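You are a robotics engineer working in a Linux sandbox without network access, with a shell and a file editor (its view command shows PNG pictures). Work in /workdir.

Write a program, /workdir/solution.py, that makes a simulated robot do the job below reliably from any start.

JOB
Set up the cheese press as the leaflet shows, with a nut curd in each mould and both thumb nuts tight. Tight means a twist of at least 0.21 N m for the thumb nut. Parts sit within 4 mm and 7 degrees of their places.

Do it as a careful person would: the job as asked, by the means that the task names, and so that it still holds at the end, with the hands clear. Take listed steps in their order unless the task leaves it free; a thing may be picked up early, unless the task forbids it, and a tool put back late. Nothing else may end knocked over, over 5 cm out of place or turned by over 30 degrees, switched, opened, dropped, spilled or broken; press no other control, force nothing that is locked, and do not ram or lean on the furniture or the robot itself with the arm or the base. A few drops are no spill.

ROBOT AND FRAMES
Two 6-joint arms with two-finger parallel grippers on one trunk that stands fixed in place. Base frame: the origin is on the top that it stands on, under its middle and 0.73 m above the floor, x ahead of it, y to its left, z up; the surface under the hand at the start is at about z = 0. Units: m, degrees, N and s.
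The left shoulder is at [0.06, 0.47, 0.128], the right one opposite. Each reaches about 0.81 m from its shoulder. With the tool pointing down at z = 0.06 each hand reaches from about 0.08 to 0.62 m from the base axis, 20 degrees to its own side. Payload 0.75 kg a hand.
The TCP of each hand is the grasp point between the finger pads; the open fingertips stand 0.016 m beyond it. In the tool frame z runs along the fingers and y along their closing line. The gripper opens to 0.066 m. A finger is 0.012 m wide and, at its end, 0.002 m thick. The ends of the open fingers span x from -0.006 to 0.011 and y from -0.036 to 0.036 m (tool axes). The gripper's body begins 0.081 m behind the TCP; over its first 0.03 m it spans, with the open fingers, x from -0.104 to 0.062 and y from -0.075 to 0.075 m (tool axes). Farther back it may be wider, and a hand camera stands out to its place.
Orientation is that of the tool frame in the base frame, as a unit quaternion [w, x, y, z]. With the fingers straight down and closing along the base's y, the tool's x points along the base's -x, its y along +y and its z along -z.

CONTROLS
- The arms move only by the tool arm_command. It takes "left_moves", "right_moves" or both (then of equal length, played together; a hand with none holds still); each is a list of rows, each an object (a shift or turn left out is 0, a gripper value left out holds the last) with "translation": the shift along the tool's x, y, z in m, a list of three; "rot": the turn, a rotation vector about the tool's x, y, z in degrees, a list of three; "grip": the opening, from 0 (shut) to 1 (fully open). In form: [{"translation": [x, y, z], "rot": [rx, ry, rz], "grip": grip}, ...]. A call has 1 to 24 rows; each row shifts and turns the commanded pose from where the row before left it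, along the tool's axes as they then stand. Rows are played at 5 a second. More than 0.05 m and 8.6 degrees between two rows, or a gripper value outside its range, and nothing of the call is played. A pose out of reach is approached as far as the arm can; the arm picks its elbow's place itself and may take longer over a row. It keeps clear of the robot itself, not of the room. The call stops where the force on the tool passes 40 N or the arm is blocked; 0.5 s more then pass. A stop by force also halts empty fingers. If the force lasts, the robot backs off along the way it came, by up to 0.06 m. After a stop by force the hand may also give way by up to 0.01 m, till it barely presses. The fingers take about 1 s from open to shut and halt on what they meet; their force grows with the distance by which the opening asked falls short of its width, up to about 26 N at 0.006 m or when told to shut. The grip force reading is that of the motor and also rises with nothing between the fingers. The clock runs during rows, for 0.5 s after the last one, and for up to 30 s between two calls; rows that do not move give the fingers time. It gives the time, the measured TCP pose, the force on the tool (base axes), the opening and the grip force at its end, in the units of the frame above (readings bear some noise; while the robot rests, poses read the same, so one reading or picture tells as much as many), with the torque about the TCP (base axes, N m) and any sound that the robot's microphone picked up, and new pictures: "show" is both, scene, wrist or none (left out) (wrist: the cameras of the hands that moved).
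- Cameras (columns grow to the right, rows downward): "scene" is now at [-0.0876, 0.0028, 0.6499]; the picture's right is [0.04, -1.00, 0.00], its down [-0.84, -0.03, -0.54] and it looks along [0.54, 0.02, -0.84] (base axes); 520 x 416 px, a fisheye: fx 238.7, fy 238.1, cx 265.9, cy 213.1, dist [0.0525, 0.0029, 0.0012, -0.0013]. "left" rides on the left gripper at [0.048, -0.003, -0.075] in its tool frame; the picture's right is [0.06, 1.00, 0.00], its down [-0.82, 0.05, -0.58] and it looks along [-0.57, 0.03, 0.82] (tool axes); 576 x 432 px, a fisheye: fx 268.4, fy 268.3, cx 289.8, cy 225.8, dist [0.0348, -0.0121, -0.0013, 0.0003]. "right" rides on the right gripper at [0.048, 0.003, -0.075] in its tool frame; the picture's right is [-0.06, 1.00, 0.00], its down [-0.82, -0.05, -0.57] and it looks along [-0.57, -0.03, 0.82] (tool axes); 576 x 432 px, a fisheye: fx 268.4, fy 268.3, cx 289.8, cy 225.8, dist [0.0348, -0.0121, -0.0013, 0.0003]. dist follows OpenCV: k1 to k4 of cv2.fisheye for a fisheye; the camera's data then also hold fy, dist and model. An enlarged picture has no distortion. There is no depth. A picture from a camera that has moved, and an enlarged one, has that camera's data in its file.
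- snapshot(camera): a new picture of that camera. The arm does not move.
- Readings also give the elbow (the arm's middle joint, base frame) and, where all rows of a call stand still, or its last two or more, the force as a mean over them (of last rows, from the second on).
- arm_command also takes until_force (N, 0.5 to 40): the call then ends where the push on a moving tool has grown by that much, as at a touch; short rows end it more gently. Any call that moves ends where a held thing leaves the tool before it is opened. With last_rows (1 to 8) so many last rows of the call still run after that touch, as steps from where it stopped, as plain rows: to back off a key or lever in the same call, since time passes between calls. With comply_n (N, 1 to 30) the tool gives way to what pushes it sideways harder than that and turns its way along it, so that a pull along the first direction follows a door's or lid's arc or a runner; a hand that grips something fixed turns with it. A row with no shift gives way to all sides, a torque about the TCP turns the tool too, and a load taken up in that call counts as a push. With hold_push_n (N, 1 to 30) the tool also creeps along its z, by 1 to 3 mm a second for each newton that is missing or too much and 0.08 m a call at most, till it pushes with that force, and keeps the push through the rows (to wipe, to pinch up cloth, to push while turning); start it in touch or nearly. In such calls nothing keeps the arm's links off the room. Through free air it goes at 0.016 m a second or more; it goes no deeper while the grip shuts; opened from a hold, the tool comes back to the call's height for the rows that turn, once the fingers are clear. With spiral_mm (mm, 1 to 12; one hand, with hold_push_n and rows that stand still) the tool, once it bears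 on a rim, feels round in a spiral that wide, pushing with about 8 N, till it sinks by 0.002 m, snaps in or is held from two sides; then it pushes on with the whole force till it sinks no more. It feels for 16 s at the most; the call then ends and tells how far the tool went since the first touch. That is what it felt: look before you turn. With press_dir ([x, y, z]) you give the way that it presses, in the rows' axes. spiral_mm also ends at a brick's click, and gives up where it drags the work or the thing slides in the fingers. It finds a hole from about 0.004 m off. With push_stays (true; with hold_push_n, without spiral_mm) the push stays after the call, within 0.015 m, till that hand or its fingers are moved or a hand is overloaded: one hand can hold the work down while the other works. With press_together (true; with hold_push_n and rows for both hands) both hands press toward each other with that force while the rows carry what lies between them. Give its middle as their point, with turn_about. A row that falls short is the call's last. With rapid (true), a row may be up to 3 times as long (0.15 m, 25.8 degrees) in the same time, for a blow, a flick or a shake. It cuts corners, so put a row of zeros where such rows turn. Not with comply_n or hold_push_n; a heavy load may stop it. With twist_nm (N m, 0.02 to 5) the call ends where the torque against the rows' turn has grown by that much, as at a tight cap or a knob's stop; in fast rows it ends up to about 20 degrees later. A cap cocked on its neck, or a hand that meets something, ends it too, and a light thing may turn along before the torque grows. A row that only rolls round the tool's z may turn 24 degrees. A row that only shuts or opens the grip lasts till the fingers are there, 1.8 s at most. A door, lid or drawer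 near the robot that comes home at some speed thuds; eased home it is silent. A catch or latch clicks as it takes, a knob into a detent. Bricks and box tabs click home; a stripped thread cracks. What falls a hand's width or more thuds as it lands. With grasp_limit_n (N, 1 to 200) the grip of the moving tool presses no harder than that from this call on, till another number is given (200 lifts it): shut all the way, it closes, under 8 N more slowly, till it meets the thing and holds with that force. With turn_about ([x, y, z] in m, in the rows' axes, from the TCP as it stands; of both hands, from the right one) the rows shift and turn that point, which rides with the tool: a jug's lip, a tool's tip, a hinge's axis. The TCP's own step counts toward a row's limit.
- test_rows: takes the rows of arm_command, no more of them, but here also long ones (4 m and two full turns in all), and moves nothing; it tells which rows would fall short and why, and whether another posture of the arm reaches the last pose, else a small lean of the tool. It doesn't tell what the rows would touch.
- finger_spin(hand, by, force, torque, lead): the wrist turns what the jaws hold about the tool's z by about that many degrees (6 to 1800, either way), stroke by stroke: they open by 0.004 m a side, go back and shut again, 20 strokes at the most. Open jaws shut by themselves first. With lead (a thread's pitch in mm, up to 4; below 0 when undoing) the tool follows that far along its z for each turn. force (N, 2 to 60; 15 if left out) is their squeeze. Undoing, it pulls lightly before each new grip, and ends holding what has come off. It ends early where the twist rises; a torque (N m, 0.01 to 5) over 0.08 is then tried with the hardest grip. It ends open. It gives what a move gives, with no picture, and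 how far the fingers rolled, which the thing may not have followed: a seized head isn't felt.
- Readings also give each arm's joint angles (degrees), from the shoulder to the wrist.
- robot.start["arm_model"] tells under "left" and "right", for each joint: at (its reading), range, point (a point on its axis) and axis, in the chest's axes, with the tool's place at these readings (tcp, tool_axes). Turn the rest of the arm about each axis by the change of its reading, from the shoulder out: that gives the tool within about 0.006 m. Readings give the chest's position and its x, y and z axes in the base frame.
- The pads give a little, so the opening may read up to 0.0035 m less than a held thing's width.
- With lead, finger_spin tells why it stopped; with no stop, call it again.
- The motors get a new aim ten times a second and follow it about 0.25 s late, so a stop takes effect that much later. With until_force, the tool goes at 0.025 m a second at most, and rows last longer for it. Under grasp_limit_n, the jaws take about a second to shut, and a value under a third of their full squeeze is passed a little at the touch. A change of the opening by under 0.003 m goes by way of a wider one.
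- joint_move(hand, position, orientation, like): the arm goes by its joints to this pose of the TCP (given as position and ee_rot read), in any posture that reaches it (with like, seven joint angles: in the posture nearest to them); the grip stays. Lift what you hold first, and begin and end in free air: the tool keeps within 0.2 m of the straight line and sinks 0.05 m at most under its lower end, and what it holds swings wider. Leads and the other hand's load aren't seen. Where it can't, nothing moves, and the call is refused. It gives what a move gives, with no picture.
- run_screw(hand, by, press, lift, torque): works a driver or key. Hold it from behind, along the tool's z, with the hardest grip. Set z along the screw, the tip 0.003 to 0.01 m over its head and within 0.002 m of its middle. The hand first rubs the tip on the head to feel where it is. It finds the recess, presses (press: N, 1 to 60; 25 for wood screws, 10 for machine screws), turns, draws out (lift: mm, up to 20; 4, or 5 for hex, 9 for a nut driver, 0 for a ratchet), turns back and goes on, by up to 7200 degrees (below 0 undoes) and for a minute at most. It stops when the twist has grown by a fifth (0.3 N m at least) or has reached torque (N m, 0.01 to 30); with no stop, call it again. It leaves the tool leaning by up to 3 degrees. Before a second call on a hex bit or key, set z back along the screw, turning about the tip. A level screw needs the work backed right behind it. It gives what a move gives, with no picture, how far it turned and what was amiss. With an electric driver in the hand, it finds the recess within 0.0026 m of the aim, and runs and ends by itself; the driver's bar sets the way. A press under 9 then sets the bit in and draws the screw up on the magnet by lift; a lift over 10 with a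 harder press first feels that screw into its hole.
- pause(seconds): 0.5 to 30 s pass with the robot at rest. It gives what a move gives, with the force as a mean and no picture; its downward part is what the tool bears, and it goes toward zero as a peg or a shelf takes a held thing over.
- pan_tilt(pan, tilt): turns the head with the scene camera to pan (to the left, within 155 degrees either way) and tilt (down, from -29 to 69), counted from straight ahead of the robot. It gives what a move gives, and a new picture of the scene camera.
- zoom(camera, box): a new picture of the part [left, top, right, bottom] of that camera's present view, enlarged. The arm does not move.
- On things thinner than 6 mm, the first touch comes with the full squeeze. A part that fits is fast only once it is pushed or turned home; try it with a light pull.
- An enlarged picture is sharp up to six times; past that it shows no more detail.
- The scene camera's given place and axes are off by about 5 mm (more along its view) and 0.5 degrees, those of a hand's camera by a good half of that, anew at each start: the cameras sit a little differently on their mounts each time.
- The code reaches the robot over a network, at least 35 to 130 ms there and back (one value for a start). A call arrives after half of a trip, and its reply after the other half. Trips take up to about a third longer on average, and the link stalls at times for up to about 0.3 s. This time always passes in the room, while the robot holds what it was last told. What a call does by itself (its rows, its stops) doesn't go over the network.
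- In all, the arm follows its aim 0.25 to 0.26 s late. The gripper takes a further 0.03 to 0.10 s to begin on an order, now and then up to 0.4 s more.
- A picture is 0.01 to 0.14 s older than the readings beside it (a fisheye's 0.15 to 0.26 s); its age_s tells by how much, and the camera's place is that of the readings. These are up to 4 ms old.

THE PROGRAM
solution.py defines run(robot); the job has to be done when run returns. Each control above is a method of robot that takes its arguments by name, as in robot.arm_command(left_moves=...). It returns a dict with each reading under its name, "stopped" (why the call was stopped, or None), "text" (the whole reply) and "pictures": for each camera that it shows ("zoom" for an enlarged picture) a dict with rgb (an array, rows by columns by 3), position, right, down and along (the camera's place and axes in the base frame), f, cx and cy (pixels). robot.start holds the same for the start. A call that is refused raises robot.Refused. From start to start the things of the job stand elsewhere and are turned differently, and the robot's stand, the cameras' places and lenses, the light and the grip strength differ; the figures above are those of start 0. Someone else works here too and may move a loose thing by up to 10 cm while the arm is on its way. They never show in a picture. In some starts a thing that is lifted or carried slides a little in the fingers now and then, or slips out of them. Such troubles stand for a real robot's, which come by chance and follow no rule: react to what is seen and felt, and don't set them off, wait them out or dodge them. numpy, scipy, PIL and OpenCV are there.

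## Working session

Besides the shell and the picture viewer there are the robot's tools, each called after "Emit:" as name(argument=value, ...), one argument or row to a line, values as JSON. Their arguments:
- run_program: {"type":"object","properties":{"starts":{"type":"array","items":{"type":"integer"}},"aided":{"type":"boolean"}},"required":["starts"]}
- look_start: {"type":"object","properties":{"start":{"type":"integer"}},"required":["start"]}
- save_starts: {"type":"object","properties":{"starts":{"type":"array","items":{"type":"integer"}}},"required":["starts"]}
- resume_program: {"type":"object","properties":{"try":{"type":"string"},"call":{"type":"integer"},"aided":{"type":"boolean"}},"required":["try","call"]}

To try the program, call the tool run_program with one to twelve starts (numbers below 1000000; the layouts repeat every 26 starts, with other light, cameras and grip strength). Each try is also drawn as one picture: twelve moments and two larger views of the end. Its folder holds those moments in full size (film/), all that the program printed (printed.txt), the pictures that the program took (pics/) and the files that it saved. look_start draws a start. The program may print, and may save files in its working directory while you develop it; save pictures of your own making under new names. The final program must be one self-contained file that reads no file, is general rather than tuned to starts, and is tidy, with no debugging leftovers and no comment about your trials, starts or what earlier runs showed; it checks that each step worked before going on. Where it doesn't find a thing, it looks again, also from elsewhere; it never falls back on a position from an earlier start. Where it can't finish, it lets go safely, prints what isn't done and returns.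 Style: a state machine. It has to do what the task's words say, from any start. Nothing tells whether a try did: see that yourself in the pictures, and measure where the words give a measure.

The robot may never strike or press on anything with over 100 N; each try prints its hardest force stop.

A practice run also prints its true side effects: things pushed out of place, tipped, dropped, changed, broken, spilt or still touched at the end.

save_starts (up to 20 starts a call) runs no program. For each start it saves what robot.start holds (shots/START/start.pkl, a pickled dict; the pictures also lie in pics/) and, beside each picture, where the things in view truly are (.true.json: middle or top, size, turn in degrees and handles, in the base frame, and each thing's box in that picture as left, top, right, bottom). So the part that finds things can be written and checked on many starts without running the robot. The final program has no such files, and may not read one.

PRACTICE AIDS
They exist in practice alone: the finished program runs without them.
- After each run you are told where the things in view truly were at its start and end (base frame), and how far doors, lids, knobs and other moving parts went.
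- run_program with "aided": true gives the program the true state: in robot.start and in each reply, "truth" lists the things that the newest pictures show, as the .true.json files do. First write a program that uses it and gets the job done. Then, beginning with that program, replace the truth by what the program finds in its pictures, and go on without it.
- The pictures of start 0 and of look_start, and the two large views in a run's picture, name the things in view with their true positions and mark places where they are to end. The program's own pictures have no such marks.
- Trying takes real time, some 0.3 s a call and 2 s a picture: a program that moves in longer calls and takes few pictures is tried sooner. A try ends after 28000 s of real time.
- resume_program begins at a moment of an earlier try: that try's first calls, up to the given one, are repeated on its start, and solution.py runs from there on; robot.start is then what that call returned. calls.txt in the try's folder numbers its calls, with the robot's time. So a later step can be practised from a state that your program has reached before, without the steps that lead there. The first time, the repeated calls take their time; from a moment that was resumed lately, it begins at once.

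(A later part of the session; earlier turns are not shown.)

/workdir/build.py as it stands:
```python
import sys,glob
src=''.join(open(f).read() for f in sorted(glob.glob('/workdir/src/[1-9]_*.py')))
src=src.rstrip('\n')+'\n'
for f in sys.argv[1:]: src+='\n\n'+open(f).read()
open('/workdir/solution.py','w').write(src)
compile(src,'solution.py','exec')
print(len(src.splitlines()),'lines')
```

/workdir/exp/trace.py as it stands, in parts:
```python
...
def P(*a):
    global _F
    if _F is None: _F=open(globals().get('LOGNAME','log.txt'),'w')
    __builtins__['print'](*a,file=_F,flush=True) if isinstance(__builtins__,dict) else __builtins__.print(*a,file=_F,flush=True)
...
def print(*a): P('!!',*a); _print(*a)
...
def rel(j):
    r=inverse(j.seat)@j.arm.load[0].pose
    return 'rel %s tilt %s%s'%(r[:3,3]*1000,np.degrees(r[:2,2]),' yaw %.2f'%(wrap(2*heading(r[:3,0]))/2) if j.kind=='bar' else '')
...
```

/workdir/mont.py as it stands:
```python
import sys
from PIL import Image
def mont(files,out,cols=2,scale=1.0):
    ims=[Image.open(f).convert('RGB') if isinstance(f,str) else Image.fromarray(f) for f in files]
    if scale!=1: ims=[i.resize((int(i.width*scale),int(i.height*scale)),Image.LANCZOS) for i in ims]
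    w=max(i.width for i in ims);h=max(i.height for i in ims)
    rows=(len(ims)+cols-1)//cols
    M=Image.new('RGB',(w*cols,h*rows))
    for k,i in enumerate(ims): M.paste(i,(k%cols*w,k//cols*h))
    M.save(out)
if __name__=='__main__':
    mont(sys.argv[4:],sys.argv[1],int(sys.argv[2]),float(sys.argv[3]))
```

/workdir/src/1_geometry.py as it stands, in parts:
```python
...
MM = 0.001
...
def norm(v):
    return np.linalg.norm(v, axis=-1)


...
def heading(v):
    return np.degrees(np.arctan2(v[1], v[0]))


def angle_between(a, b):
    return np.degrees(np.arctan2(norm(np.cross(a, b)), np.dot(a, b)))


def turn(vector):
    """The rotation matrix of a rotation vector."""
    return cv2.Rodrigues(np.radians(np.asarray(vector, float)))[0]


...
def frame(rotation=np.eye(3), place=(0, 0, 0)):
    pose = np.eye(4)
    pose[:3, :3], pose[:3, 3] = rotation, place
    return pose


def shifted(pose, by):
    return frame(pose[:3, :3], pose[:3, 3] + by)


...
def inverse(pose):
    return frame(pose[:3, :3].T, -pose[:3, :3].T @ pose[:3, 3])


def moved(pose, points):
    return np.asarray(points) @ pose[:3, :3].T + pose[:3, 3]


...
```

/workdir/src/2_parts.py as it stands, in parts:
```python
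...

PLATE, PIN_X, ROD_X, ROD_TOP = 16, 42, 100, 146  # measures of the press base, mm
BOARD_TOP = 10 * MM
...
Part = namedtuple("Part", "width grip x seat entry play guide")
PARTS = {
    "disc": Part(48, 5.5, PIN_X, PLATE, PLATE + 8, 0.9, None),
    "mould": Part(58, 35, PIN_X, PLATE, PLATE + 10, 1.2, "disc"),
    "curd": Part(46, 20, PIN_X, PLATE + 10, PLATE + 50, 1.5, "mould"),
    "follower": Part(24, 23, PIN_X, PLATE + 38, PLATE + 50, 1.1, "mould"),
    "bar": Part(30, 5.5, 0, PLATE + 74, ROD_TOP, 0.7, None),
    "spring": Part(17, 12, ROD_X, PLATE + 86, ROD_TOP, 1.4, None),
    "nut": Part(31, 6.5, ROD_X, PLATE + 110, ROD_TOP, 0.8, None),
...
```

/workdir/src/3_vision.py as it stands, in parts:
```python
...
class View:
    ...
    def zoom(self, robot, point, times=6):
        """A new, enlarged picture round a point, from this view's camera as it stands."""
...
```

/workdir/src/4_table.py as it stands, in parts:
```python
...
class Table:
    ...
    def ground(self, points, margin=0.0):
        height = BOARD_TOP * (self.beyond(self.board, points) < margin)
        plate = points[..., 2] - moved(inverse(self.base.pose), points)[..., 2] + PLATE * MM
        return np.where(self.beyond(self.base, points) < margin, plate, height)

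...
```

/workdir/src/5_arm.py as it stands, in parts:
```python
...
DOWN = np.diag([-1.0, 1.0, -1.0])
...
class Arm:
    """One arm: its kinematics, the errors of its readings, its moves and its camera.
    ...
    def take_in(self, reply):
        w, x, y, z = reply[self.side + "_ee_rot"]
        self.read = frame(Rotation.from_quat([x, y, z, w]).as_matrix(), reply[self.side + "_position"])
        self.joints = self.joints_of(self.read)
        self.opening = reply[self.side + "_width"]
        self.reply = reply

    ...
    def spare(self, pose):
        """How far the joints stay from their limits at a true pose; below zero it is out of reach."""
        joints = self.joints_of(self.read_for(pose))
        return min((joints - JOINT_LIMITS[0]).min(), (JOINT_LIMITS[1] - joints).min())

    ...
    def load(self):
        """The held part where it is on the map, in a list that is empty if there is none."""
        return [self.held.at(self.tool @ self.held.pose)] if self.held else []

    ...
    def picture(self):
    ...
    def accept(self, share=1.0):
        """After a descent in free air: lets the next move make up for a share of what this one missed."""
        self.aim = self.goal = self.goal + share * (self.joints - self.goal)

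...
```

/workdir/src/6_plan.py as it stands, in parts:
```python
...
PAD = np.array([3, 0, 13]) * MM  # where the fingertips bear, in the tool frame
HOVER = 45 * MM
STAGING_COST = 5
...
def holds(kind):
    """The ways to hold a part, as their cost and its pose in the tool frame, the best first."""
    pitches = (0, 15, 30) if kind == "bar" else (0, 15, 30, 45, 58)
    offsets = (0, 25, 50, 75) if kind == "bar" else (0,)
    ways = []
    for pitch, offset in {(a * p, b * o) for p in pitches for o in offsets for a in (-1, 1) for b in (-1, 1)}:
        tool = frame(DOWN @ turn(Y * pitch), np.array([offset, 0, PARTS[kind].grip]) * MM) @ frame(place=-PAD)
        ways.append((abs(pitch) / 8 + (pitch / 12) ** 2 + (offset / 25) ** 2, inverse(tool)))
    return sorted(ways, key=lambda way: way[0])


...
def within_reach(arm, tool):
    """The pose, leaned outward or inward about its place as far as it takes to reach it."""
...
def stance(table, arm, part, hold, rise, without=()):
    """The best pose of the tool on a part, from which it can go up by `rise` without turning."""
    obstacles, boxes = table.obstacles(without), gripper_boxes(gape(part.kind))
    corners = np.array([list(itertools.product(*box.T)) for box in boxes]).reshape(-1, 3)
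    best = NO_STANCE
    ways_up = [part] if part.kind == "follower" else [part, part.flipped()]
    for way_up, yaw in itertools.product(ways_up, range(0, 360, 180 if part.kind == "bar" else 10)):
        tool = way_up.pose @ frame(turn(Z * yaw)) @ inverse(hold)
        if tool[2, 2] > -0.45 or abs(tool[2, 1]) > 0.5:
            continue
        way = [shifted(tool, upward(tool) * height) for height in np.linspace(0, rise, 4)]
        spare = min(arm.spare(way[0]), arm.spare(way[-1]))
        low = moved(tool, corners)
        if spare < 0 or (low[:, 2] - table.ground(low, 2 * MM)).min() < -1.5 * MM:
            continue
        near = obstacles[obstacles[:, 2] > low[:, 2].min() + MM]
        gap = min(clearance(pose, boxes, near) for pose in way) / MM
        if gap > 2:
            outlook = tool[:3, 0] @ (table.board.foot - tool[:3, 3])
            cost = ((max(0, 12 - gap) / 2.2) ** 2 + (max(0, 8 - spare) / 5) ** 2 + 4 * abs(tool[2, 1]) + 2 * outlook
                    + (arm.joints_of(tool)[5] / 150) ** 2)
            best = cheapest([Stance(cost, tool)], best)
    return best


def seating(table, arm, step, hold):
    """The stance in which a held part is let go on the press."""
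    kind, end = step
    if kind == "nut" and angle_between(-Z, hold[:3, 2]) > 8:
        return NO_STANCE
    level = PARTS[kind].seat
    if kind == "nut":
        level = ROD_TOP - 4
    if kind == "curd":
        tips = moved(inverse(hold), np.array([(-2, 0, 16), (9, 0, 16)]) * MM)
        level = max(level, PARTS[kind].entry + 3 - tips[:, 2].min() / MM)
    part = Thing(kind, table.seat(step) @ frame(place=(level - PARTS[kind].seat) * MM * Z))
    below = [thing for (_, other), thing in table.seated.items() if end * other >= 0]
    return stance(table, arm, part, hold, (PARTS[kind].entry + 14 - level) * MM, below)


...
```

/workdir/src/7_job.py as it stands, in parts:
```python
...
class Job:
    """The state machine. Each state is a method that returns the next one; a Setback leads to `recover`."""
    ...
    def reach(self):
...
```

```bash
cd /workdir && cat dev.py; cat exp/t2.py; ls runs | tail -5; ls runs/014_start5; tail -60 runs/014_start5/log.txt; ls shots/0 shots/0/pics; df -h . | tail -1
```

```text
import pickle,glob,time,sys,os
for _f in sorted(glob.glob('/workdir/src/[1-9]_*.py')): exec(compile(open(_f).read(),_f,'exec'))
from mont import mont
np.set_printoptions(precision=2,suppress=True,linewidth=200)
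def rpose(r,h):
    q=r[h+'_ee_rot']; return frame(Rotation.from_quat(q[1:]+q[:1]).as_matrix(),r[h+'_position'])
def draw(view,things,scale=2,fit=None,others=(),gamma=.8):
    im=cv2.resize(np.uint8(255*(np.clip(view.image,0,255)/255)**gamma),None,fx=scale,fy=scale,interpolation=cv2.INTER_CUBIC)
    if not things: return im
    p=Probes(view,things,others,np.zeros(3),leeway(.01,.001),4)
    if not len(p.points): return im
    f=(p.strengths*np.exp(-.5*p.offsets**2)).max(1)
    for u,g in zip(p.pixels,f):
        cv2.circle(im,tuple(np.int32(((u+.5)*scale-.5)*16)),16 if scale>1 else 10,(0,255,0) if g>.4 else (255,0,0),-1,cv2.LINE_AA,4)
    return im
def truth_things(T):
    out=[]
    bd=[t for t in T if 'board' in t['name']]
    for t in T:
        k=t['name'].split()[-1]
        if k not in SHAPES: continue
        R=turn(Z*t['yaw']); c=np.array(t['centre'])
        if t['tilt']>3 and bd:
            b=bd[0]; l=turn(Z*b['yaw']).T@(c-b['centre']); i=np.argmax(np.abs(l[:2])-[.36,.16]); o=turn(Z*b['yaw'])[:,i]*np.sign(l[i])
            R=turn(np.cross(Z,o)*t['tilt'])
        th=Thing(k,frame(R)); th.pose[:3,3]=c-R[:,2]*th.height/2; th.t=t; out.append(th)
    return out
exec(open('dev.py').read())
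out={}
for s in (0,2,3,5,7,10):
    T,L=pickle.load(open(f'runs/005_start{s}/log.pkl','rb'))
    W=truth_things(T)
    V=[View(l[3]) for l in L if l[0]=='zoom' and l[1]=='scene']
    f=Fit(V,[w for w in W if w.kind!='board'],leeway(6,.6),V[0].eye,starts=8,spacing=10)
    print('== scene',s,round(f.support,2),turn_vector(f.motion),(moved(f.motion,V[0].eye)-V[0].eye)*1000)
    for v in V: v.pose=inverse(f.motion)@v.pose
    for w in W:
        f=Fit(V,[w],leeway([1,1,.1],[.01,.01,.5]) if not w.t['tilt'] else leeway(1,1),w.middle,[o for o in W if o is not w],starts=8); w.pose=f.motion@w.pose
    mount={};H=[]
    for l in L:
        if l[0]!='pic' or l[1]=='scene': continue
        h=l[1]; v=View(l[3]); tool=rpose(l[4],h); w=l[4][h+'_width']
        if h not in mount:
            f=Fit([v],[Thing('finger',tool,[finger_edges(w)])],leeway(3,.1),v.eye)
            mount[h]=inverse(f.motion@tool)@v.pose; print(h,'mount',mount[h][:3,3]*1000,round(f.support,2)); E=np.eye(4); first=True
        if l[2].startswith('finger') and not first: continue
        g=frame(E[:3,:3]@tool[:3,:3],tool[:3,3]+E[:3,3])
        v.pose=g@mount[h]; mask_fingers(v,g,w)
        t=time.time(); f=Fit([v],W,leeway(6,3) if first else leeway(4,2),g[:3,3]+[0,0,.05],starts=60,spacing=7); first=False
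        v.pose=inverse(f.motion)@v.pose; g=v.pose@inverse(mount[h]); E=frame(g[:3,:3]@tool[:3,:3].T,g[:3,3]-tool[:3,3])
        if s in(0,7) and l[2]!='high': print(h,l[2][-6:],tool[:3,3],'sup',round(f.support,2),f.count,'dp',E[:3,3]*1000,'dr',turn_vector(E),round(time.time()-t,2))
        H.append((h,v,tool,g,f.support,l[2],w))
    out[s]=(W,V,H)
pickle.dump(out,open('exp/reg.pkl','wb'))
W,V,H=out[7]
mont([draw(x[1],W,2) for x in H[1:16:3]+H[12:13]],'v/a.png',2,.75)
010_start10
011_start5
012_start5
013_start5
014_start5
calls.txt
film
film.png
log.txt
pics
printed.txt
rec.pkl
solution.py
      lower rel [ 0.3 -0.1  1.3] tilt [ 0.5 -0.8] F [1.1, 1.5, 2.4]
      lower rel [0.4 0.4 1.1] tilt [ 0.5 -0.8] F [0.4, 1.7, 6.4]
[266 371s] release
   released 269 [40.1  0.6 53.9] all:0.69/496[-0.2,0.1,-0.4] base:0.87/102[-0.1,0.2,-0.9] follower:0.57/86[0.8,-0.1,0.3]
[269 375s] survey
   truth base moved [0. 0. 0.] -90.0 ['follower [-40.   1.  54.] 0', 'follower [41.  0. 54.] 0']
[273 384s] choose
== bar ('bar', 0) right cost 1.0 at [425. -10.  10.] tilt 0 pitch 0 x -22 spot None
[273 384s] reach
   part 277 off [  1.6  -0.4 -43.8] all:0.73/291[-0.1,-0.1,0.5] bar:0.91/137[0.1,0.9,0.3]
   part 279 off [  0.3  -1.1 -19.2] all:0.79/268[0.2,0.5,0.8] bar:0.91/148[0.,-0.6,0.3]
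   part 281 off [-0.4 -0.5 -4.5] all:0.78/261[-0.4,0.5,0.1] bar:0.90/151[-0.,-0.4,-0.2]
   part 283 off [0.1 0.5 1. ] all:0.76/252[0.4,-0.3,0.1] bar:0.90/150[0.1,0.,-0.1]
[283 397s] grasp
   held 286 w 29.0 [-22.5   0.   17.3] [0.4 0. ] all:0.66/156[-0.3,-0.2,0.4] bar:0.92/129[-0.1,0.4,-0.3]
[286 400s] carry
[287 404s] align
   meas 293 rel [ 0.7  1.  55.8] tilt [-1.5  0.7] yaw 0.20 miss 1.5 held [-22.6  -0.5  17.6] all:0.83/138[0.3,0.1,-1.1] bar:0.93/129[0.,,0.,-0.2] all:0.76/288[0.7,-0.5,-0.2] press:0.61/919[-0.4,-0.4,-0.2] press:0.70/866[0.7,-1.3,0.4] bar:0.85/682[0.5,-0.,-0.,]
   meas 299 rel [ 0.8  0.9 55.7] tilt [-1.5  0.7] yaw 0.15 miss 1.4 held [-22.5  -0.4  17.7] all:0.83/141[-0.,-0.2,-0.1] bar:0.93/129[-0.5,0.1,0.,] all:0.75/290[0.2,-0.4,0.,] press:0.61/915[-0.4,-0.4,-0.1] press:0.70/860[0.8,-1.2,0.6] bar:0.85/682[0.4,-0.2,-0.1]
   meas 306 rel [ 0.1  0.3 74.7] tilt [ 0.4 -0.3] yaw 0.17 miss 0.6 held [-22.7  -0.2  17.7] all:0.84/112[0.6,-0.2,0.,] bar:0.90/128[-0.4,0.2,0.3] all:0.77/290[0.4,-0.3,0.1] press:0.62/946[-0.4,-0.4,-0.1] press:0.68/1040[0.7,-1.3,0.5] bar:0.86/638[0.2,-0.,-0.3]
      align rel [ 0.6 -0.2 72.3] tilt [ 0.2 -0.2] yaw 0.17 F [4.0, 6.1, 3.1]
      align rel [ 0.5 -0.1 72.2] tilt [ 0.2 -0.2] yaw -0.23 F [0.3, 0.2, 1.1]
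      align rel [ 0.2  0.1 71.9] tilt [ 0.2 -0.3] yaw -0.31 F [0.9, 0.8, 2.1]
      align rel [-0.9 -1.1 71.5] tilt [ 0.5 -0. ] yaw 0.08 F [0.5, 1.1, 2.6]
      align rel [-0.8 -0.6 71.1] tilt [ 0.4 -0.2] yaw 0.00 F [0.9, 1.3, 3.3]
      align rel [-0.6 -0.7 67.2] tilt [0.  0.2] yaw 0.08 F [-4.2, -5.6, -2.0]
      align rel [-0.  -0.5 62.8] tilt [-0.2  0.1] yaw 0.08 F [1.7, 3.7, 3.3]
      align rel [-0.1 -0.8 57.2] tilt [-0.4  0.2] yaw 0.07 F [2.3, 4.9, 3.3]
   meas 320 rel [ 0.2 -0.5 57.2] tilt [-0.4  0.2] yaw -0.02 miss 0.6 held [-22.4  -0.5  17.8] all:0.82/139[0.,,0.1,-0.1] bar:0.92/129[-0.3,0.,,0.2] all:0.77/288[0.2,-0.1,-0.1] press:0.61/916[-0.5,-0.4,-0.,] press:0.70/901[0.8,-1.5,0.3] bar:0.81/672[0.5,-0.3,-0.2]
[320 418s] lower
      lower rel [ 0.8 -0.4 54.4] tilt [-0.5  0.3] yaw -0.03 F [3.7, 5.1, 3.3]
      lower rel [ 0.3 -0.4 52.7] tilt [-0.4  0.2] yaw -0.03 F [3.1, 4.6, 3.4]
      lower rel [ 0.3 -0.1 51.5] tilt [-0.4  0.2] yaw -0.03 F [2.5, 5.6, 3.1]
      lower rel [-0.1 -0.1 49.2] tilt [-0.3  0.2] yaw -0.04 F [3.0, 5.1, 3.6]
      lower rel [ 0.  -0.1 45.4] tilt [-0.4  0.2] yaw -0.05 F [2.9, 5.0, 3.1]
      lower rel [-0.   0.2 40.8] tilt [-0.4  0.2] yaw -0.05 F [2.6, 4.5, 2.0]
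      lower rel [-0.1  0.2 33.9] tilt [-0.4  0.3] yaw -0.07 F [2.8, 5.2, 2.5]
      lower rel [ 0.4 -0.  25.8] tilt [-0.6  0.2] yaw -0.00 F [2.3, 5.2, 2.4]
      lower rel [ 0.2 -0.1 17.6] tilt [-0.5  0.2] yaw -0.02 F [2.7, 5.4, 2.6]
      lower rel [0.7 0.2 9.2] tilt [-0.3  0.2] yaw -0.04 F [2.1, 5.3, 3.1]
      lower rel [-0.4  0.6  7.2] tilt [-0.2  0. ] yaw -0.04 F [1.1, 3.5, 2.4]
      lower rel [ 0.4 -0.1  2.6] tilt [-0.2  0. ] yaw -0.05 F [1.6, 3.7, 1.3]
      lower rel [-0.2  0.6  1.8] tilt [-0.1 -0.1] yaw -0.05 F [2.2, 3.0, 2.3]
      lower rel [-0.   0.6  0.1] tilt [-0.1 -0.1] yaw -0.05 F [3.0, 5.6, 9.6]
[334 434s] release
   released 337 [ 0.1  0.  90.3] all:0.74/397[0.,0.1,1.4] base:0.75/133[-0.,,0.5,0.3] bar:0.84/143[-0.,-0.1,0.3]
[337 437s] survey
   truth base moved [0. 0. 0.] -90.0 ['follower [41.  0. 54.] 0', 'bar [ 0.  0. 90.] 0']
[341 446s] choose
== spring ('spring', -1) left cost -0.9 at [258. 363.   0.] tilt 0 pitch 0 x 3 spot None
[341 446s] reach
   part 344 off [ -0.4   1.4 -47.6] all:0.72/139[-1.1,0.3,0.1] spring:0.76/48[-0.1,-0.3,-0.,]
   part 346 off [ -0.2   0.3 -24.2] all:0.70/125[-0.2,0.1,0.1] spring:0.63/56[0.1,-0.4,-0.1]
   part 348 off [-0.5 -1.1 -6. ] all:0.65/116[0.4,0.4,0.1] spring:0.62/56[0.2,0.,-0.,]
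   part 350 off [-0.4 -0.7 -2.2] all:0.66/113[0.,0.2,0.1] spring:0.63/84[0.1,-0.3,-0.2]
   part 352 off [-0.5 -0.7 -2.1] all:0.64/113[0.2,0.3,0.1] spring:0.58/85[-0.,-0.,0.]
   part 354 off [-0.3 -0.1 -2.3] all:0.68/115[-0.1,0.1,-0.3] spring:0.66/60[-0.1,-0.3,-0.2]
      TEXT 355 arm_command ['stopped in row 2 (left hand): the force on the tool passed its limit at 42 N (the readings are from after the stop); the commanded pose is now the measured one']
!! reach: the left arm stopped: stopped in row 2 (left hand): the force on the tool passed its limit at 42 N (the readings are from after the stop); the commanded pose is now the measured one
[355 460s] recover
shots/0:
pics
start.pkl

shots/0/pics:
000_left.json
000_left.png
000_left.true.json
000_right.json
000_right.png
000_right.true.json
000_scene.json
000_scene.png
000_scene.true.json
/dev/vda        252G  2.5G   79G   4% /
```

View /workdir/start0/pics/000_scene.png

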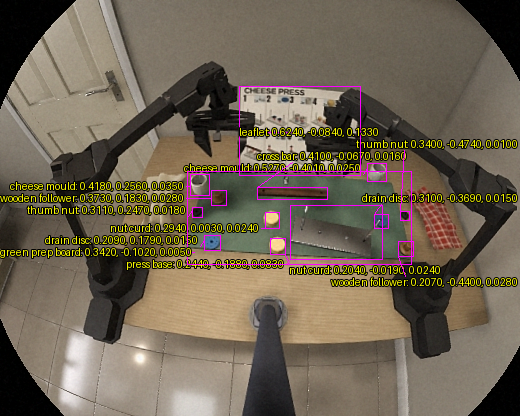

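```bash
cd /workdir && python3 - <<'E'
import re
def sub(f,a,b):
    s=open(f).read(); assert s.count(a)==1,(f,a,s.count(a)); open(f,'w').write(s.replace(a,b))
sub('src/2_parts.py','16, 42, 100, 146','16, 41, 100, 146')
sub('src/2_parts.py','Part(17, 12,','Part(17, 16,')
sub('src/6_plan.py','''        tool = frame(DOWN @ turn(Y * pitch), np.array([offset, 0, PARTS[kind].grip]) * MM) @ frame(place=-PAD)
''','''        tool = frame(DOWN @ turn(Y * pitch), np.array([offset, 0, PARTS[kind].grip]) * MM) @ frame(place=-PAD)
        tool = shifted(tool, Z * max(0, 2.2 * MM - moved(tool, TIP_CORNERS)[:, 2].min()))
''')
sub('src/6_plan.py','''HOVER = 45''','''TIP_CORNERS = np.array([(-3, 0, 16), (10, 0, 16)]) * MM
HOVER = 45''')
sub('src/6_plan.py','table.ground(low, 2 * MM)).min() < -1.5 * MM','table.ground(low, 2 * MM)).min() < 0.8 * MM')
sub('src/6_plan.py','''        tips = moved(inverse(hold), np.array([(-2, 0, 16), (9, 0, 16)]) * MM)
        level = max(level, PARTS[kind].entry + 3 - tips[:, 2].min() / MM)''','''        level = PARTS[kind].entry + 3 - moved(inverse(hold), TIP_CORNERS)[:, 2].min() / MM''')
E
cat > exp/nut.py <<'E'
def _tighten(s):
    a=s.arm
    for k in range(6):
        r=s.robot.finger_spin(hand=a.side,by=1800,lead=1.5,torque=.25,force=15); a.take_in(r); P('spin',rel(s),a.opening,a.joints,r[a.side+'_torque'],r[a.side+'_wrist_force'],r['clock']); a.picture(); s.table.overview.zoom(s.robot,a.load[0].foot)
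        P([ (t['name'],t['centre'],t['yaw'],t['tilt']) for t in s.robot.snapshot(camera=a.side)['truth'] if 'nut' in t['name'] and 'curd' not in t['name'] or 'base' in t['name']])
        if 'twist' in r['text'] or 'tight' in r['text']: break
    a.accept()
    return s.release
Job.tighten=_tighten
E
python3 build.py exp/nut.py exp/aid.py exp/trace.py; sed -n 338,344p runs/014_start5/calls.txt | cut -c1-200
```

```text
1268 lines
338 442.4 s arm_command
339 443.2 s arm_command
340 444.4 s arm_command
341 445.5 s pan_tilt
342 448.0 s arm_command
343 451.2 s arm_command
344 451.3 s snapshot
```

Emit:
resume_program(
  try="014_start5",
  call=341,
  aided=true,
)

```text
start 5: the program ran to its end; ended at 1419 s after 226 calls; force stops 0; side effects: none; picture: runs/015_start5/film.png
truly, at the start (base frame, m): press base middle [0.305, -0.01, 0.083], turned -90.0 degrees; drain disc middle [0.192, 0.267, 0.015], turned 69.0 degrees; drain disc middle [0.194, -0.296, 0.015], turned 54.0 degrees; cheese mould middle [0.171, 0.165, 0.031], turned -23.0 degrees; cheese mould middle [0.192, -0.069, 0.035], turned -1.0 degrees; nut curd middle [0.43, 0.163, 0.024], turned -95.0 degrees; nut curd middle [0.435, -0.368, 0.024], turned 165.0 degrees; wooden follower middle [0.352, 0.294, 0.028], turned -120.0 degrees; wooden follower middle [0.281, -0.24, 0.028], turned -75.0 degrees; press spring middle [0.258, 0.363, 0.012], turned 88.0 degrees; press spring middle [0.269, -0.296, 0.022], turned 2.0 degrees; cross bar middle [0.425, -0.01, 0.016], turned -90.0 degrees; thumb nut middle [0.506, 0.329, 0.018], turned 129.0 degrees; thumb nut middle [0.491, -0.049, 0.018], turned 52.0 degrees; green prep board middle [0.35, -0.01, 0.005], turned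 -90.0 degrees; leaflet middle [0.623, -0.01, 0.133], turned -90.0 degrees
truly, at the end (base frame, m): press base middle [0.305, -0.009, 0.083], turned -90.0 degrees; cheese mould middle [0.305, -0.05, 0.051], turned -142.0 degrees; cheese mould middle [0.306, 0.031, 0.051], turned 10.0 degrees; wooden follower middle [0.305, 0.03, 0.082], turned -110.0 degrees; wooden follower middle [0.305, -0.05, 0.082], turned -90.0 degrees; press spring middle [0.305, 0.091, 0.12], turned 76.0 degrees; press spring middle [0.306, -0.109, 0.136], turned 44.0 degrees; cross bar middle [0.305, -0.009, 0.11], turned -90.0 degrees; thumb nut middle [0.305, 0.091, 0.14], turned 94.0 degrees; thumb nut middle [0.305, -0.109, 0.157], turned 49.0 degrees; cream cloth middle [0.357, 0.5, 0.009], its own corners [[0.234, 0.405, 0.001], [0.241, 0.556, 0.001], [0.479, 0.601, 0.001], [0.478, 0.44, 0.001]], 43% lying open; red cloth middle [0.34, -0.514, 0.005], its own corners [[0.475, -0.444, 0.001], [0.468, -0.589, 0.001], [0.217, -0.615, 0.001], [0.21, -0.478, 0.001]], 56% lying open; green prep board middle [0.35, -0.01, 0.005], turned -90.0 degrees
```

```bash
cd /workdir && grep -v '^      lower\|^      align\|   part' runs/015_start5/log.txt | cut -c1-330
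```

```text
[0 446s] begin
   truth base moved [0. 0. 0.] -90.0 ['follower [41.  0. 54.] 0', 'bar [ 0.  0. 90.] 0']
[10 459s] choose
== spring ('spring', -1) left cost -0.9 at [258. 363.   0.] tilt 0 pitch 0 x 3 spot None
[10 459s] reach
[19 472s] grasp
   held 22 w 15.8 [ 2.6  0.8 29. ] [2.5 0.3] all:0.88/44[-0.3,-0.4,0.5] spring:0.68/56[0.7,0.6,0.2]
[22 475s] carry
[23 480s] align
   meas 24 rel [-3.6  1.5 59. ] tilt [-0.4  0.2] miss 3.9 held [ 2.7  0.8 29.2] all:0.83/208[-0.1,-1.3,-1.4] spring:0.60/57[-0.,,0.2,-0.2] press:0.79/203[-0.1,0.,-0.1]
   meas 28 rel [ 0.3  0.6 42.6] tilt [-0.4 -0.3] miss 0.7 held [ 3.1  0.6 29.3] all:0.80/219[0.2,-0.2,-0.3] spring:0.67/56[-0.3,0.5,-0.1] press:0.76/222[-0.1,-0.1,-0.,]
[28 483s] lower
[39 495s] release
   released 42 [-99.8  -0.6 102. ] all:0.75/384[-0.1,-0.,,0.9] base:0.79/119[0.2,0.1,0.5] spring:0.67/40[-0.6,-0.,,0.1]
[42 498s] survey
   truth base moved [0. 0. 0.] -90.0 ['spring [-100.    0.  102.] 0', 'bar [ 0.  0. 90.] 0']
[45 506s] choose
== spring ('spring', 1) right cost -0.8 at [ 269. -296.   10.] tilt 0 pitch 0 x 3 spot None
[45 506s] reach
[54 518s] grasp
   held 57 w 15.8 [ 2.9  0.2 28.3] [-0.7 -0. ] all:0.82/104[-0.,-0.3,0.4] spring:0.66/45[0.,0.5,0.3]
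[57 521s] carry
[58 525s] align
   meas 59 rel [ 0.8  1.4 59.5] tilt [-1.2  0.8] miss 1.6 held [ 2.9  0.2 28.5] all:0.80/205[-0.7,-0.8,-0.3] spring:0.65/44[0.2,0.3,-0.1] press:0.74/185[-0.,-0.3,-0.1]
   meas 61 rel [-0.   0.1 45.4] tilt [-1.4  0.9] miss 0.1 held [ 3.   0.1 28.7] all:0.80/202[-0.3,-0.,,0.2] spring:0.67/43[0.1,0.,-0.2] press:0.75/179[-0.1,-0.,,0.1]
[61 527s] lower
[72 541s] align
   meas 73 rel [ 0.5 -0.8 60.9] tilt [ 0.2 -0.5] miss 0.9 held [ 2.9  0.2 28.8] all:0.78/211[0.2,0.,-0.1] spring:0.61/45[-0.,,0.2,-0.2] press:0.74/192[-0.,,0.,,0.1]
   meas 80 rel [-0.2  0.4 46. ] tilt [ 0.  -0.1] miss 0.4 held [ 2.8  0.2 29. ] all:0.79/203[-0.3,-0.,-0.1] spring:0.63/45[-0.,,0.1,-0.1] press:0.73/188[-0.2,-0.1,-0.,]
[80 547s] lower
[92 560s] release
   released 95 [ 98.6   0.6 102.1] all:0.73/285[0.2,-0.,,0.3] base:0.79/102[0.1,0.4,-0.6] spring:0.71/33[0.7,1.5,0.1]
[95 563s] survey
   truth base moved [0. 0. 0.] -90.0 ['spring [ 99.   0. 102.] 0', 'bar [ 0.  0. 90.] 0']
[98 570s] choose
== nut ('nut', -1) left cost -0.7 at [506. 329.  10.] tilt 0 pitch 0 x 3 spot None
[98 570s] reach
[107 582s] grasp
   held 110 w 30.2 [ 3.2  0.  19.3] [-2.   0.3] all:0.81/82[0.,0.8,0.3] nut:0.52/79[0.1,-0.4,-0.7]
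[110 585s] carry
[112 593s] align
   meas 113 rel [-1.7 -1.  32.9] tilt [ 0.6 -0. ] miss 2.0 held [ 3.2 -0.1 19.4] all:0.82/205[0.3,-0.8,-0.9] nut:0.56/78[-0.1,-0.,-0.1] press:0.76/181[-0.,-0.3,-0.3]
   meas 117 rel [ 0.5 -0.4 20.7] tilt [-0.2 -0.3] miss 0.7 held [ 3.1 -0.3 19.5] all:0.84/202[0.2,-0.2,-1.,] nut:0.57/78[-0.2,-0.2,-0.1] press:0.79/178[0.,-0.1,-0.6]
[117 596s] lower
[121 600s] tighten
      TEXT 122 finger_spin ['fingers rolled: 810.0', 'strokes: 7']
spin rel [1.6 2.8 4.7] tilt [-1.3 -2.5] 0.0473 [-57.6  17.6  79.6   0.2  80.5 147.8] [-0.09, -0.13, 0.05] [-1.9, 2.2, -1.8] 660.7
[('press base', [0.305, -0.01, 0.083], -90.0, 0), ('thumb nut', [0.305, 0.09, 0.149], 78.0, 0), ('thumb nut', [0.491, -0.049, 0.018], 52.0, 0)]
      TEXT 126 finger_spin ['fingers rolled: 900.0', 'strokes: 6']
spin rel [ 2.1  2.8 -1.3] tilt [-1.3 -2.4] 0.066 [-57.6  17.9  80.4   0.   79.4 145.7] [-0.12, -0.16, 0.0] [-0.8, 2.2, -2.3] 732.5
[('press base', [0.305, -0.01, 0.083], -90.0, 0), ('thumb nut', [0.305, 0.09, 0.146], -100.0, 0), ('thumb nut', [0.491, -0.049, 0.018], 52.0, 0)]
      TEXT 130 finger_spin ['fingers rolled: 730.0', 'strokes: 5']
spin rel [  1.1  -0.9 -10. ] tilt [-1.3 -1.9] 0.066 [-57.8  17.9  82.    0.   78.3 163.6] [-0.01, 0.0, 0.03] [2.0, -2.7, -0.4] 809.3
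[('press base', [0.305, -0.01, 0.083], -90.0, 0), ('thumb nut', [0.305, 0.09, 0.143], -109.0, 0), ('thumb nut', [0.491, -0.049, 0.018], 52.0, 0)]
      TEXT 134 finger_spin ['fingers rolled: 446.0', 'strokes: 7']
spin rel [  1.8   2.1 -12.1] tilt [-1.1 -2.4] 0.0437 [-57.7  18.3  81.9   0.2  77.8 149.8] [-0.08, -0.05, 0.02] [-1.5, 0.7, -0.6] 877.0
[('press base', [0.305, -0.009, 0.083], -90.0, 0), ('thumb nut', [0.305, 0.091, 0.142], 164.0, 0), ('thumb nut', [0.491, -0.049, 0.018], 52.0, 0)]
      TEXT 138 finger_spin ['fingers rolled: 476.0', 'strokes: 5', 'stopped: the twist at the wrist rose to the torque asked for']
spin rel [ -2.1   0.  -12. ] tilt [ 1.3 -1.2] 0.0643 [-57.9  18.4  81.8   0.6  77.8  45.6] [-0.12, -0.09, 0.0] [-0.5, 1.5, -0.8] 930.4
[('press base', [0.305, -0.009, 0.083], -90.0, 0), ('thumb nut', [0.305, 0.091, 0.14], 94.0, 0), ('thumb nut', [0.491, -0.049, 0.018], 52.0, 0)]
[141 930s] release
   released 144 [-100.2   -0.   125.2] all:0.69/405[-0.8,0.9,-0.1] base:0.78/122[0.1,-0.2,-0.3] nut:0.64/73[-0.1,0.3,-0.3]
[144 934s] survey
   truth base moved [0. 1. 0.] -90.0 ['bar [-1.  -0.5 94. ] 5', 'nut [-101.    0.  122.] 0']
[147 941s] choose
== nut None right cost 7.5 at [491. -49.  10.] tilt 0 pitch 15 x 5 spot [ 210. -175.   10.]
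[147 941s] reach
[157 966s] grasp
   held 160 w 30.5 [ 4.3  0.3 18.9] [-15.5   0.2] all:0.77/66[0.,-0.1,0.1] nut:0.55/64[-0.3,-0.,-0.2]
[160 968s] carry
[162 976s] align
   meas 163 rel [ 0.3  1.8 17.1] tilt [-0.4  0. ] miss 1.8 held [ 4.4  0.3 18.9] all:0.62/250[-0.8,0.1,0.6] nut:0.58/64[-0.,-0.1,-0.,]
   meas 169 rel [ 1.6 -0.1  1.3] tilt [-0.4 -0.1] miss 1.7 held [ 4.2  0.2 19. ] all:0.62/244[0.1,-0.3,-0.1] nut:0.59/64[0.1,0.2,-0.1]
[169 982s] lower
[170 983s] release
   released 172  
[172 986s] survey
   truth base moved [0. 1. 0.] -90.0 ['bar [-1.  -0.5 94. ] 5', 'nut [-101.    0.  122.] 0']
[175 993s] choose
== nut ('nut', 1) right cost -0.6 at [ 209. -176.   10.] tilt 0 pitch 0 x 3 spot None
[175 993s] reach
[184 1005s] grasp
   held 187 w 30.5 [ 1.6  0.  19.5] [-2.6  0.5] all:0.74/199[-0.2,-0.5,0.3] nut:0.56/70[0.4,0.8,-0.9]
[187 1008s] carry
[188 1012s] align
   meas 189 rel [ 1.5  0.5 34.8] tilt [-0.7  0.6] miss 1.6 held [ 1.6 -0.1 19.6] all:0.75/205[0.6,1.,-0.9] nut:0.55/68[0.2,0.,-0.2] press:0.65/188[0.2,0.2,-0.,]
   meas 192 rel [ 0.3  0.6 22.2] tilt [-0.5  0.4] miss 0.7 held [ 1.5 -0.1 19.8] all:0.75/199[0.3,0.5,-0.4] nut:0.58/69[0.,,0.1,-0.1] press:0.62/183[0.1,0.2,-0.1]
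[192 1015s] lower
[196 1019s] tighten
      TEXT 197 finger_spin ['fingers rolled: 880.0', 'strokes: 8']
spin rel [-2.9  3.5 16.4] tilt [ 6.1 -1.1] 0.0475 [ 54.6  14.9  81.5   0.4  83.4 158.9] [-0.07, -0.04, -0.04] [-2.1, -1.2, -0.3] 1088.1
[('press base', [0.305, -0.009, 0.083], -90.0, 0), ('thumb nut', [0.305, 0.091, 0.14], 94.0, 0), ('thumb nut', [0.305, -0.109, 0.156], -123.0, 5)]
      TEXT 201 finger_spin ['fingers rolled: 527.0', 'strokes: 7']
spin rel [-1.4  2.8 16.8] tilt [ 6.1 -1.1] 0.047 [ 54.6  14.6  81.9   0.3  83.4 156.9] [0.06, -0.1, -0.01] [0.0, 0.1, 0.0] 1152.8
[('press base', [0.305, -0.009, 0.083], -90.0, 0), ('thumb nut', [0.305, 0.091, 0.14], 94.0, 0), ('thumb nut', [0.305, -0.109, 0.156], 84.0, 5)]
      TEXT 205 finger_spin ['fingers rolled: 427.0', 'strokes: 4']
spin rel [-2.3  2.2 10.7] tilt [ 6.5 -0.3] 0.066 [ 54.5  14.6  83.1   0.7  81.9 147.4] [0.02, -0.05, 0.01] [2.7, 3.8, 0.4] 1217.1
[('press base', [0.305, -0.009, 0.083], -90.0, 0), ('thumb nut', [0.305, 0.091, 0.14], 94.0, 0), ('thumb nut', [0.305, -0.109, 0.156], 13.0, 5)]
      TEXT 209 finger_spin ['fingers rolled: 473.0', 'strokes: 4']
spin rel [-2.7  3.2  7.6] tilt [ 7.2 -0.3] 0.066 [ 54.1  14.5  83.8   1.2  80.8 147.8] [-0.13, 0.16, 0.0] [3.7, 4.4, 2.1] 1281.5
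[('press base', [0.305, -0.009, 0.083], -90.0, 0), ('thumb nut', [0.305, 0.091, 0.14], 94.0, 0), ('thumb nut', [0.305, -0.109, 0.156], -101.0, 5)]
      TEXT 213 finger_spin ['fingers rolled: 182.0', 'strokes: 4']
spin rel [-2.8  4.7 -8. ] tilt [ 7.6 -1. ] 0.0658 [ 53.5  15.1  85.9   2.5  78.  174.8] [-0.01, 0.07, 0.07] [0.7, 0.0, 1.9] 1351.4
[('press base', [0.305, -0.009, 0.083], -90.0, 0), ('thumb nut', [0.305, 0.091, 0.14], 94.0, 0), ('thumb nut', [0.306, -0.109, 0.156], 70.0, 5)]
      TEXT 217 finger_spin ['fingers rolled: 12.0', 'strokes: 1', 'stopped: the grip shut on nothing']
spin rel [  2.4   2.2 -16.7] tilt [2.9 4.6] 0.0326 [53.2 16.  86.3  2.1 78.3 57. ] [-0.27, -0.09, 0.09] [-1.6, -6.0, 3.6] 1407.2
[('press base', [0.305, -0.009, 0.083], -90.0, 0), ('thumb nut', [0.305, 0.091, 0.14], 94.0, 0), ('thumb nut', [0.305, -0.11, 0.155], 53.0, 3)]
[220 1407s] release
   released 223 [ 99.6   0.5 125.8] all:0.59/394[0.4,1.5,0.4] base:0.79/46[0.,-0.1,-0.1] nut:0.33/58[0.4,0.2,-0.,]
[223 1411s] survey
   truth base moved [0. 1. 0.] -90.0 ['nut [-101.    0.  122.] 0', 'nut [ 99.    0.7 139. ] 5']
[226 1419s] choose
```

View /workdir/runs/015_start5/film.png

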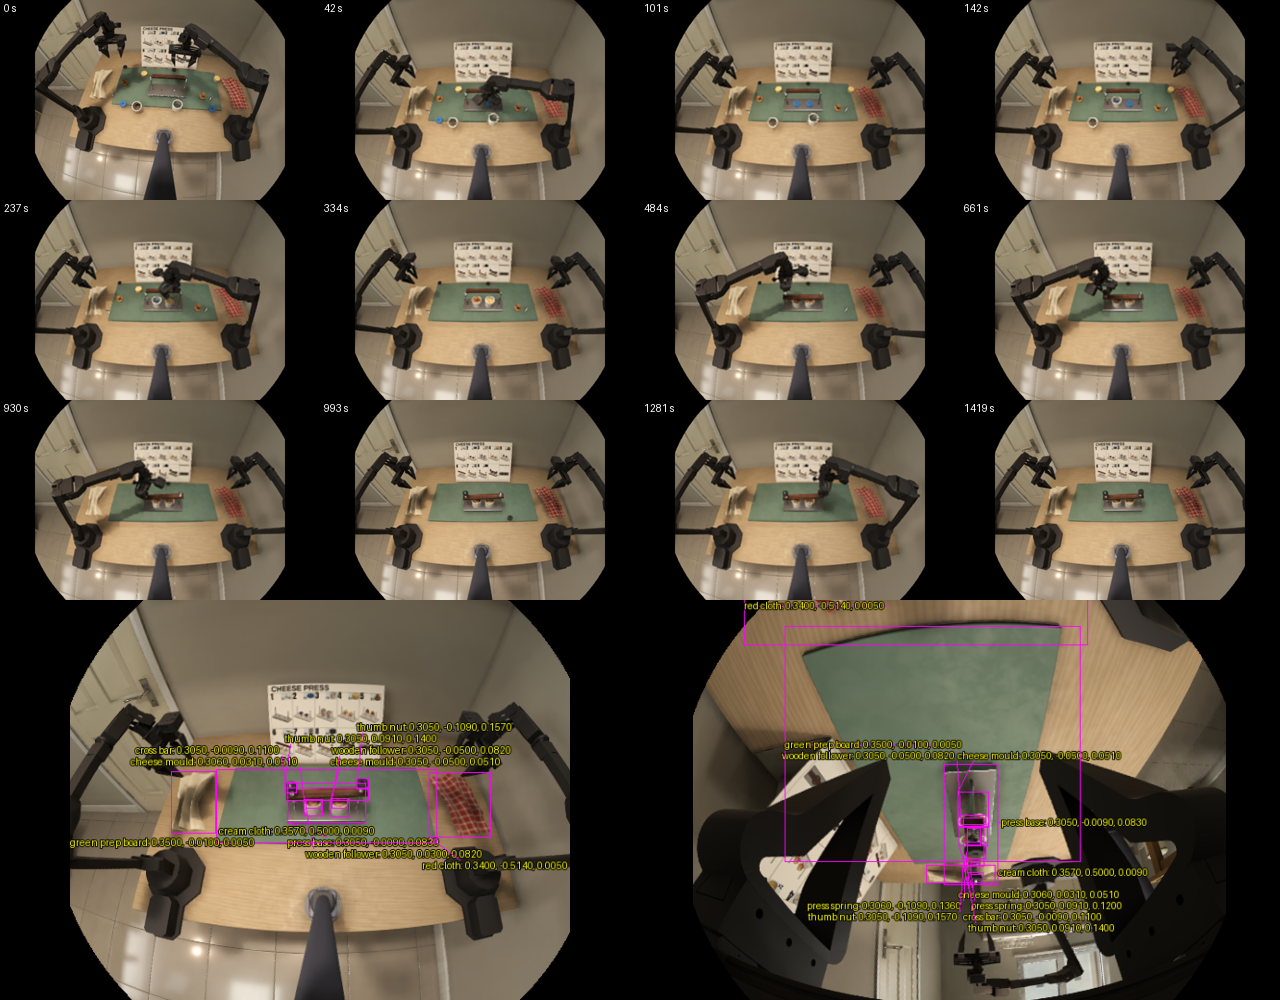

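```bash
cd /workdir && grep -A5 '117 596s' runs/015_start5/log.txt | cut -c1-200; cat > exp/reach.py <<'E'
exec(open('dev.py').read())
import json
class R: pass
for s in range(13):
    r=R(); r.start=pickle.load(open(f'shots/{s}/start.pkl','rb'))
    T=json.load(open(f'shots/{s}/pics/000_scene.true.json'))
    if isinstance(T,dict): T=T.get('things',T)
    b=[t for t in T if t['name']=='press base'][0]
    arms=[Arm(r,x) for x in('left','right')]
    o=[]
    for e in(-1,1):
        p=np.array(b['centre'])+turn(Z*b['yaw'])@X*e*.1; p[2]=.144
        best=[]
        for a in arms:
            tool=frame(turn(Z*heading(p-a.shoulder))@DOWN,p)
            best.append((round(a.spare(tool),1),a.side,round(norm((p-a.shoulder)[:2]),3),round(angle_between(-Z,within_reach(a,tool)[:3,2])) if norm((p-a.shoulder)[:2])<.7 else None))
        o.append(min(best,key=lambda x:x[2]))
    print(s,b['centre'],b['yaw'],o)
print(arms[0].shoulder, r.start['arm_model']['left']['range'])
E
python3 -c "exec(open('exp/reach.py').read())" | sed 's/np.float64//g'
```

```text
[117 596s] lower
      lower rel [ 0.4 -0.6 18.8] tilt [-0.2 -0.2] F [0.9, -2.9, 3.1]
      lower rel [ 0.1 -0.8 17.4] tilt [-0.2 -0.2] F [1.7, -2.1, 3.1]
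      lower rel [ 1.  -0.2 17. ] tilt [-0.3 -0.4] F [1.3, -1.7, 2.5]
      lower rel [ 0.8 -0.1 14.2] tilt [-0.3 -0.4] F [1.4, -1.9, 2.6]
[121 600s] tighten
0 [0.244, -0.188, 0.083] -100.0 [((42.2), 'right', (0.43), 0), ((31.4), 'right', (0.248), 0)]
1 [0.347, -0.128, 0.083] 90.0 [((46.1), 'right', (0.376), 0), ((28.9), 'right', (0.527), 0)]
2 [0.298, -0.059, 0.083] -91.0 [((35.2), 'left', (0.492), 0), ((45.2), 'right', (0.391), 0)]
3 [0.238, -0.126, 0.082] -170.0 [((39.8), 'right', (0.455), 0), ((47.7), 'right', (0.336), 0)]
4 [0.305, -0.06, 0.083] -90.0 [((34.7), 'left', (0.495), 0), ((44.9), 'right', (0.395), 0)]
5 [0.305, -0.01, 0.083] -90.0 [((40.1), 'left', (0.452), 0), ((41.7), 'right', (0.436), 0)]
6 [0.283, 0.055, 0.083] -80.0 [((46.0), 'left', (0.378), 0), ((35.5), 'right', (0.49), 0)]
7 [0.293, -0.146, 0.083] 41.0 [((41.4), 'right', (0.303), 0), ((34.4), 'right', (0.497), 0)]
8 [0.303, 0.033, 0.083] -90.0 [((43.5), 'left', (0.415), 0), ((38.1), 'right', (0.471), 0)]
9 [0.252, 0.073, 0.082] 173.0 [((33.6), 'left', (0.502), 0), ((44.8), 'left', (0.396), 0)]
10 [0.305, -0.01, 0.083] -90.0 [((40.1), 'left', (0.452), 0), ((41.8), 'right', (0.435), 0)]
11 [0.305, 0.04, 0.083] -90.0 [((43.8), 'left', (0.411), 0), ((37.2), 'right', (0.478), 0)]
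12 [0.305, -0.11, 0.083] -90.0 [((30.1), 'right', (0.521), 0), ((46.9), 'right', (0.357), 0)]
[0.06 0.47 0.13] [[-175.0, 175.0], [-104.0, 70.0], [0.0, 0.0], [2.0, 178.0], [-175.0, 175.0], [-105.0, 126.0], [-175.0, 175.0]]
```

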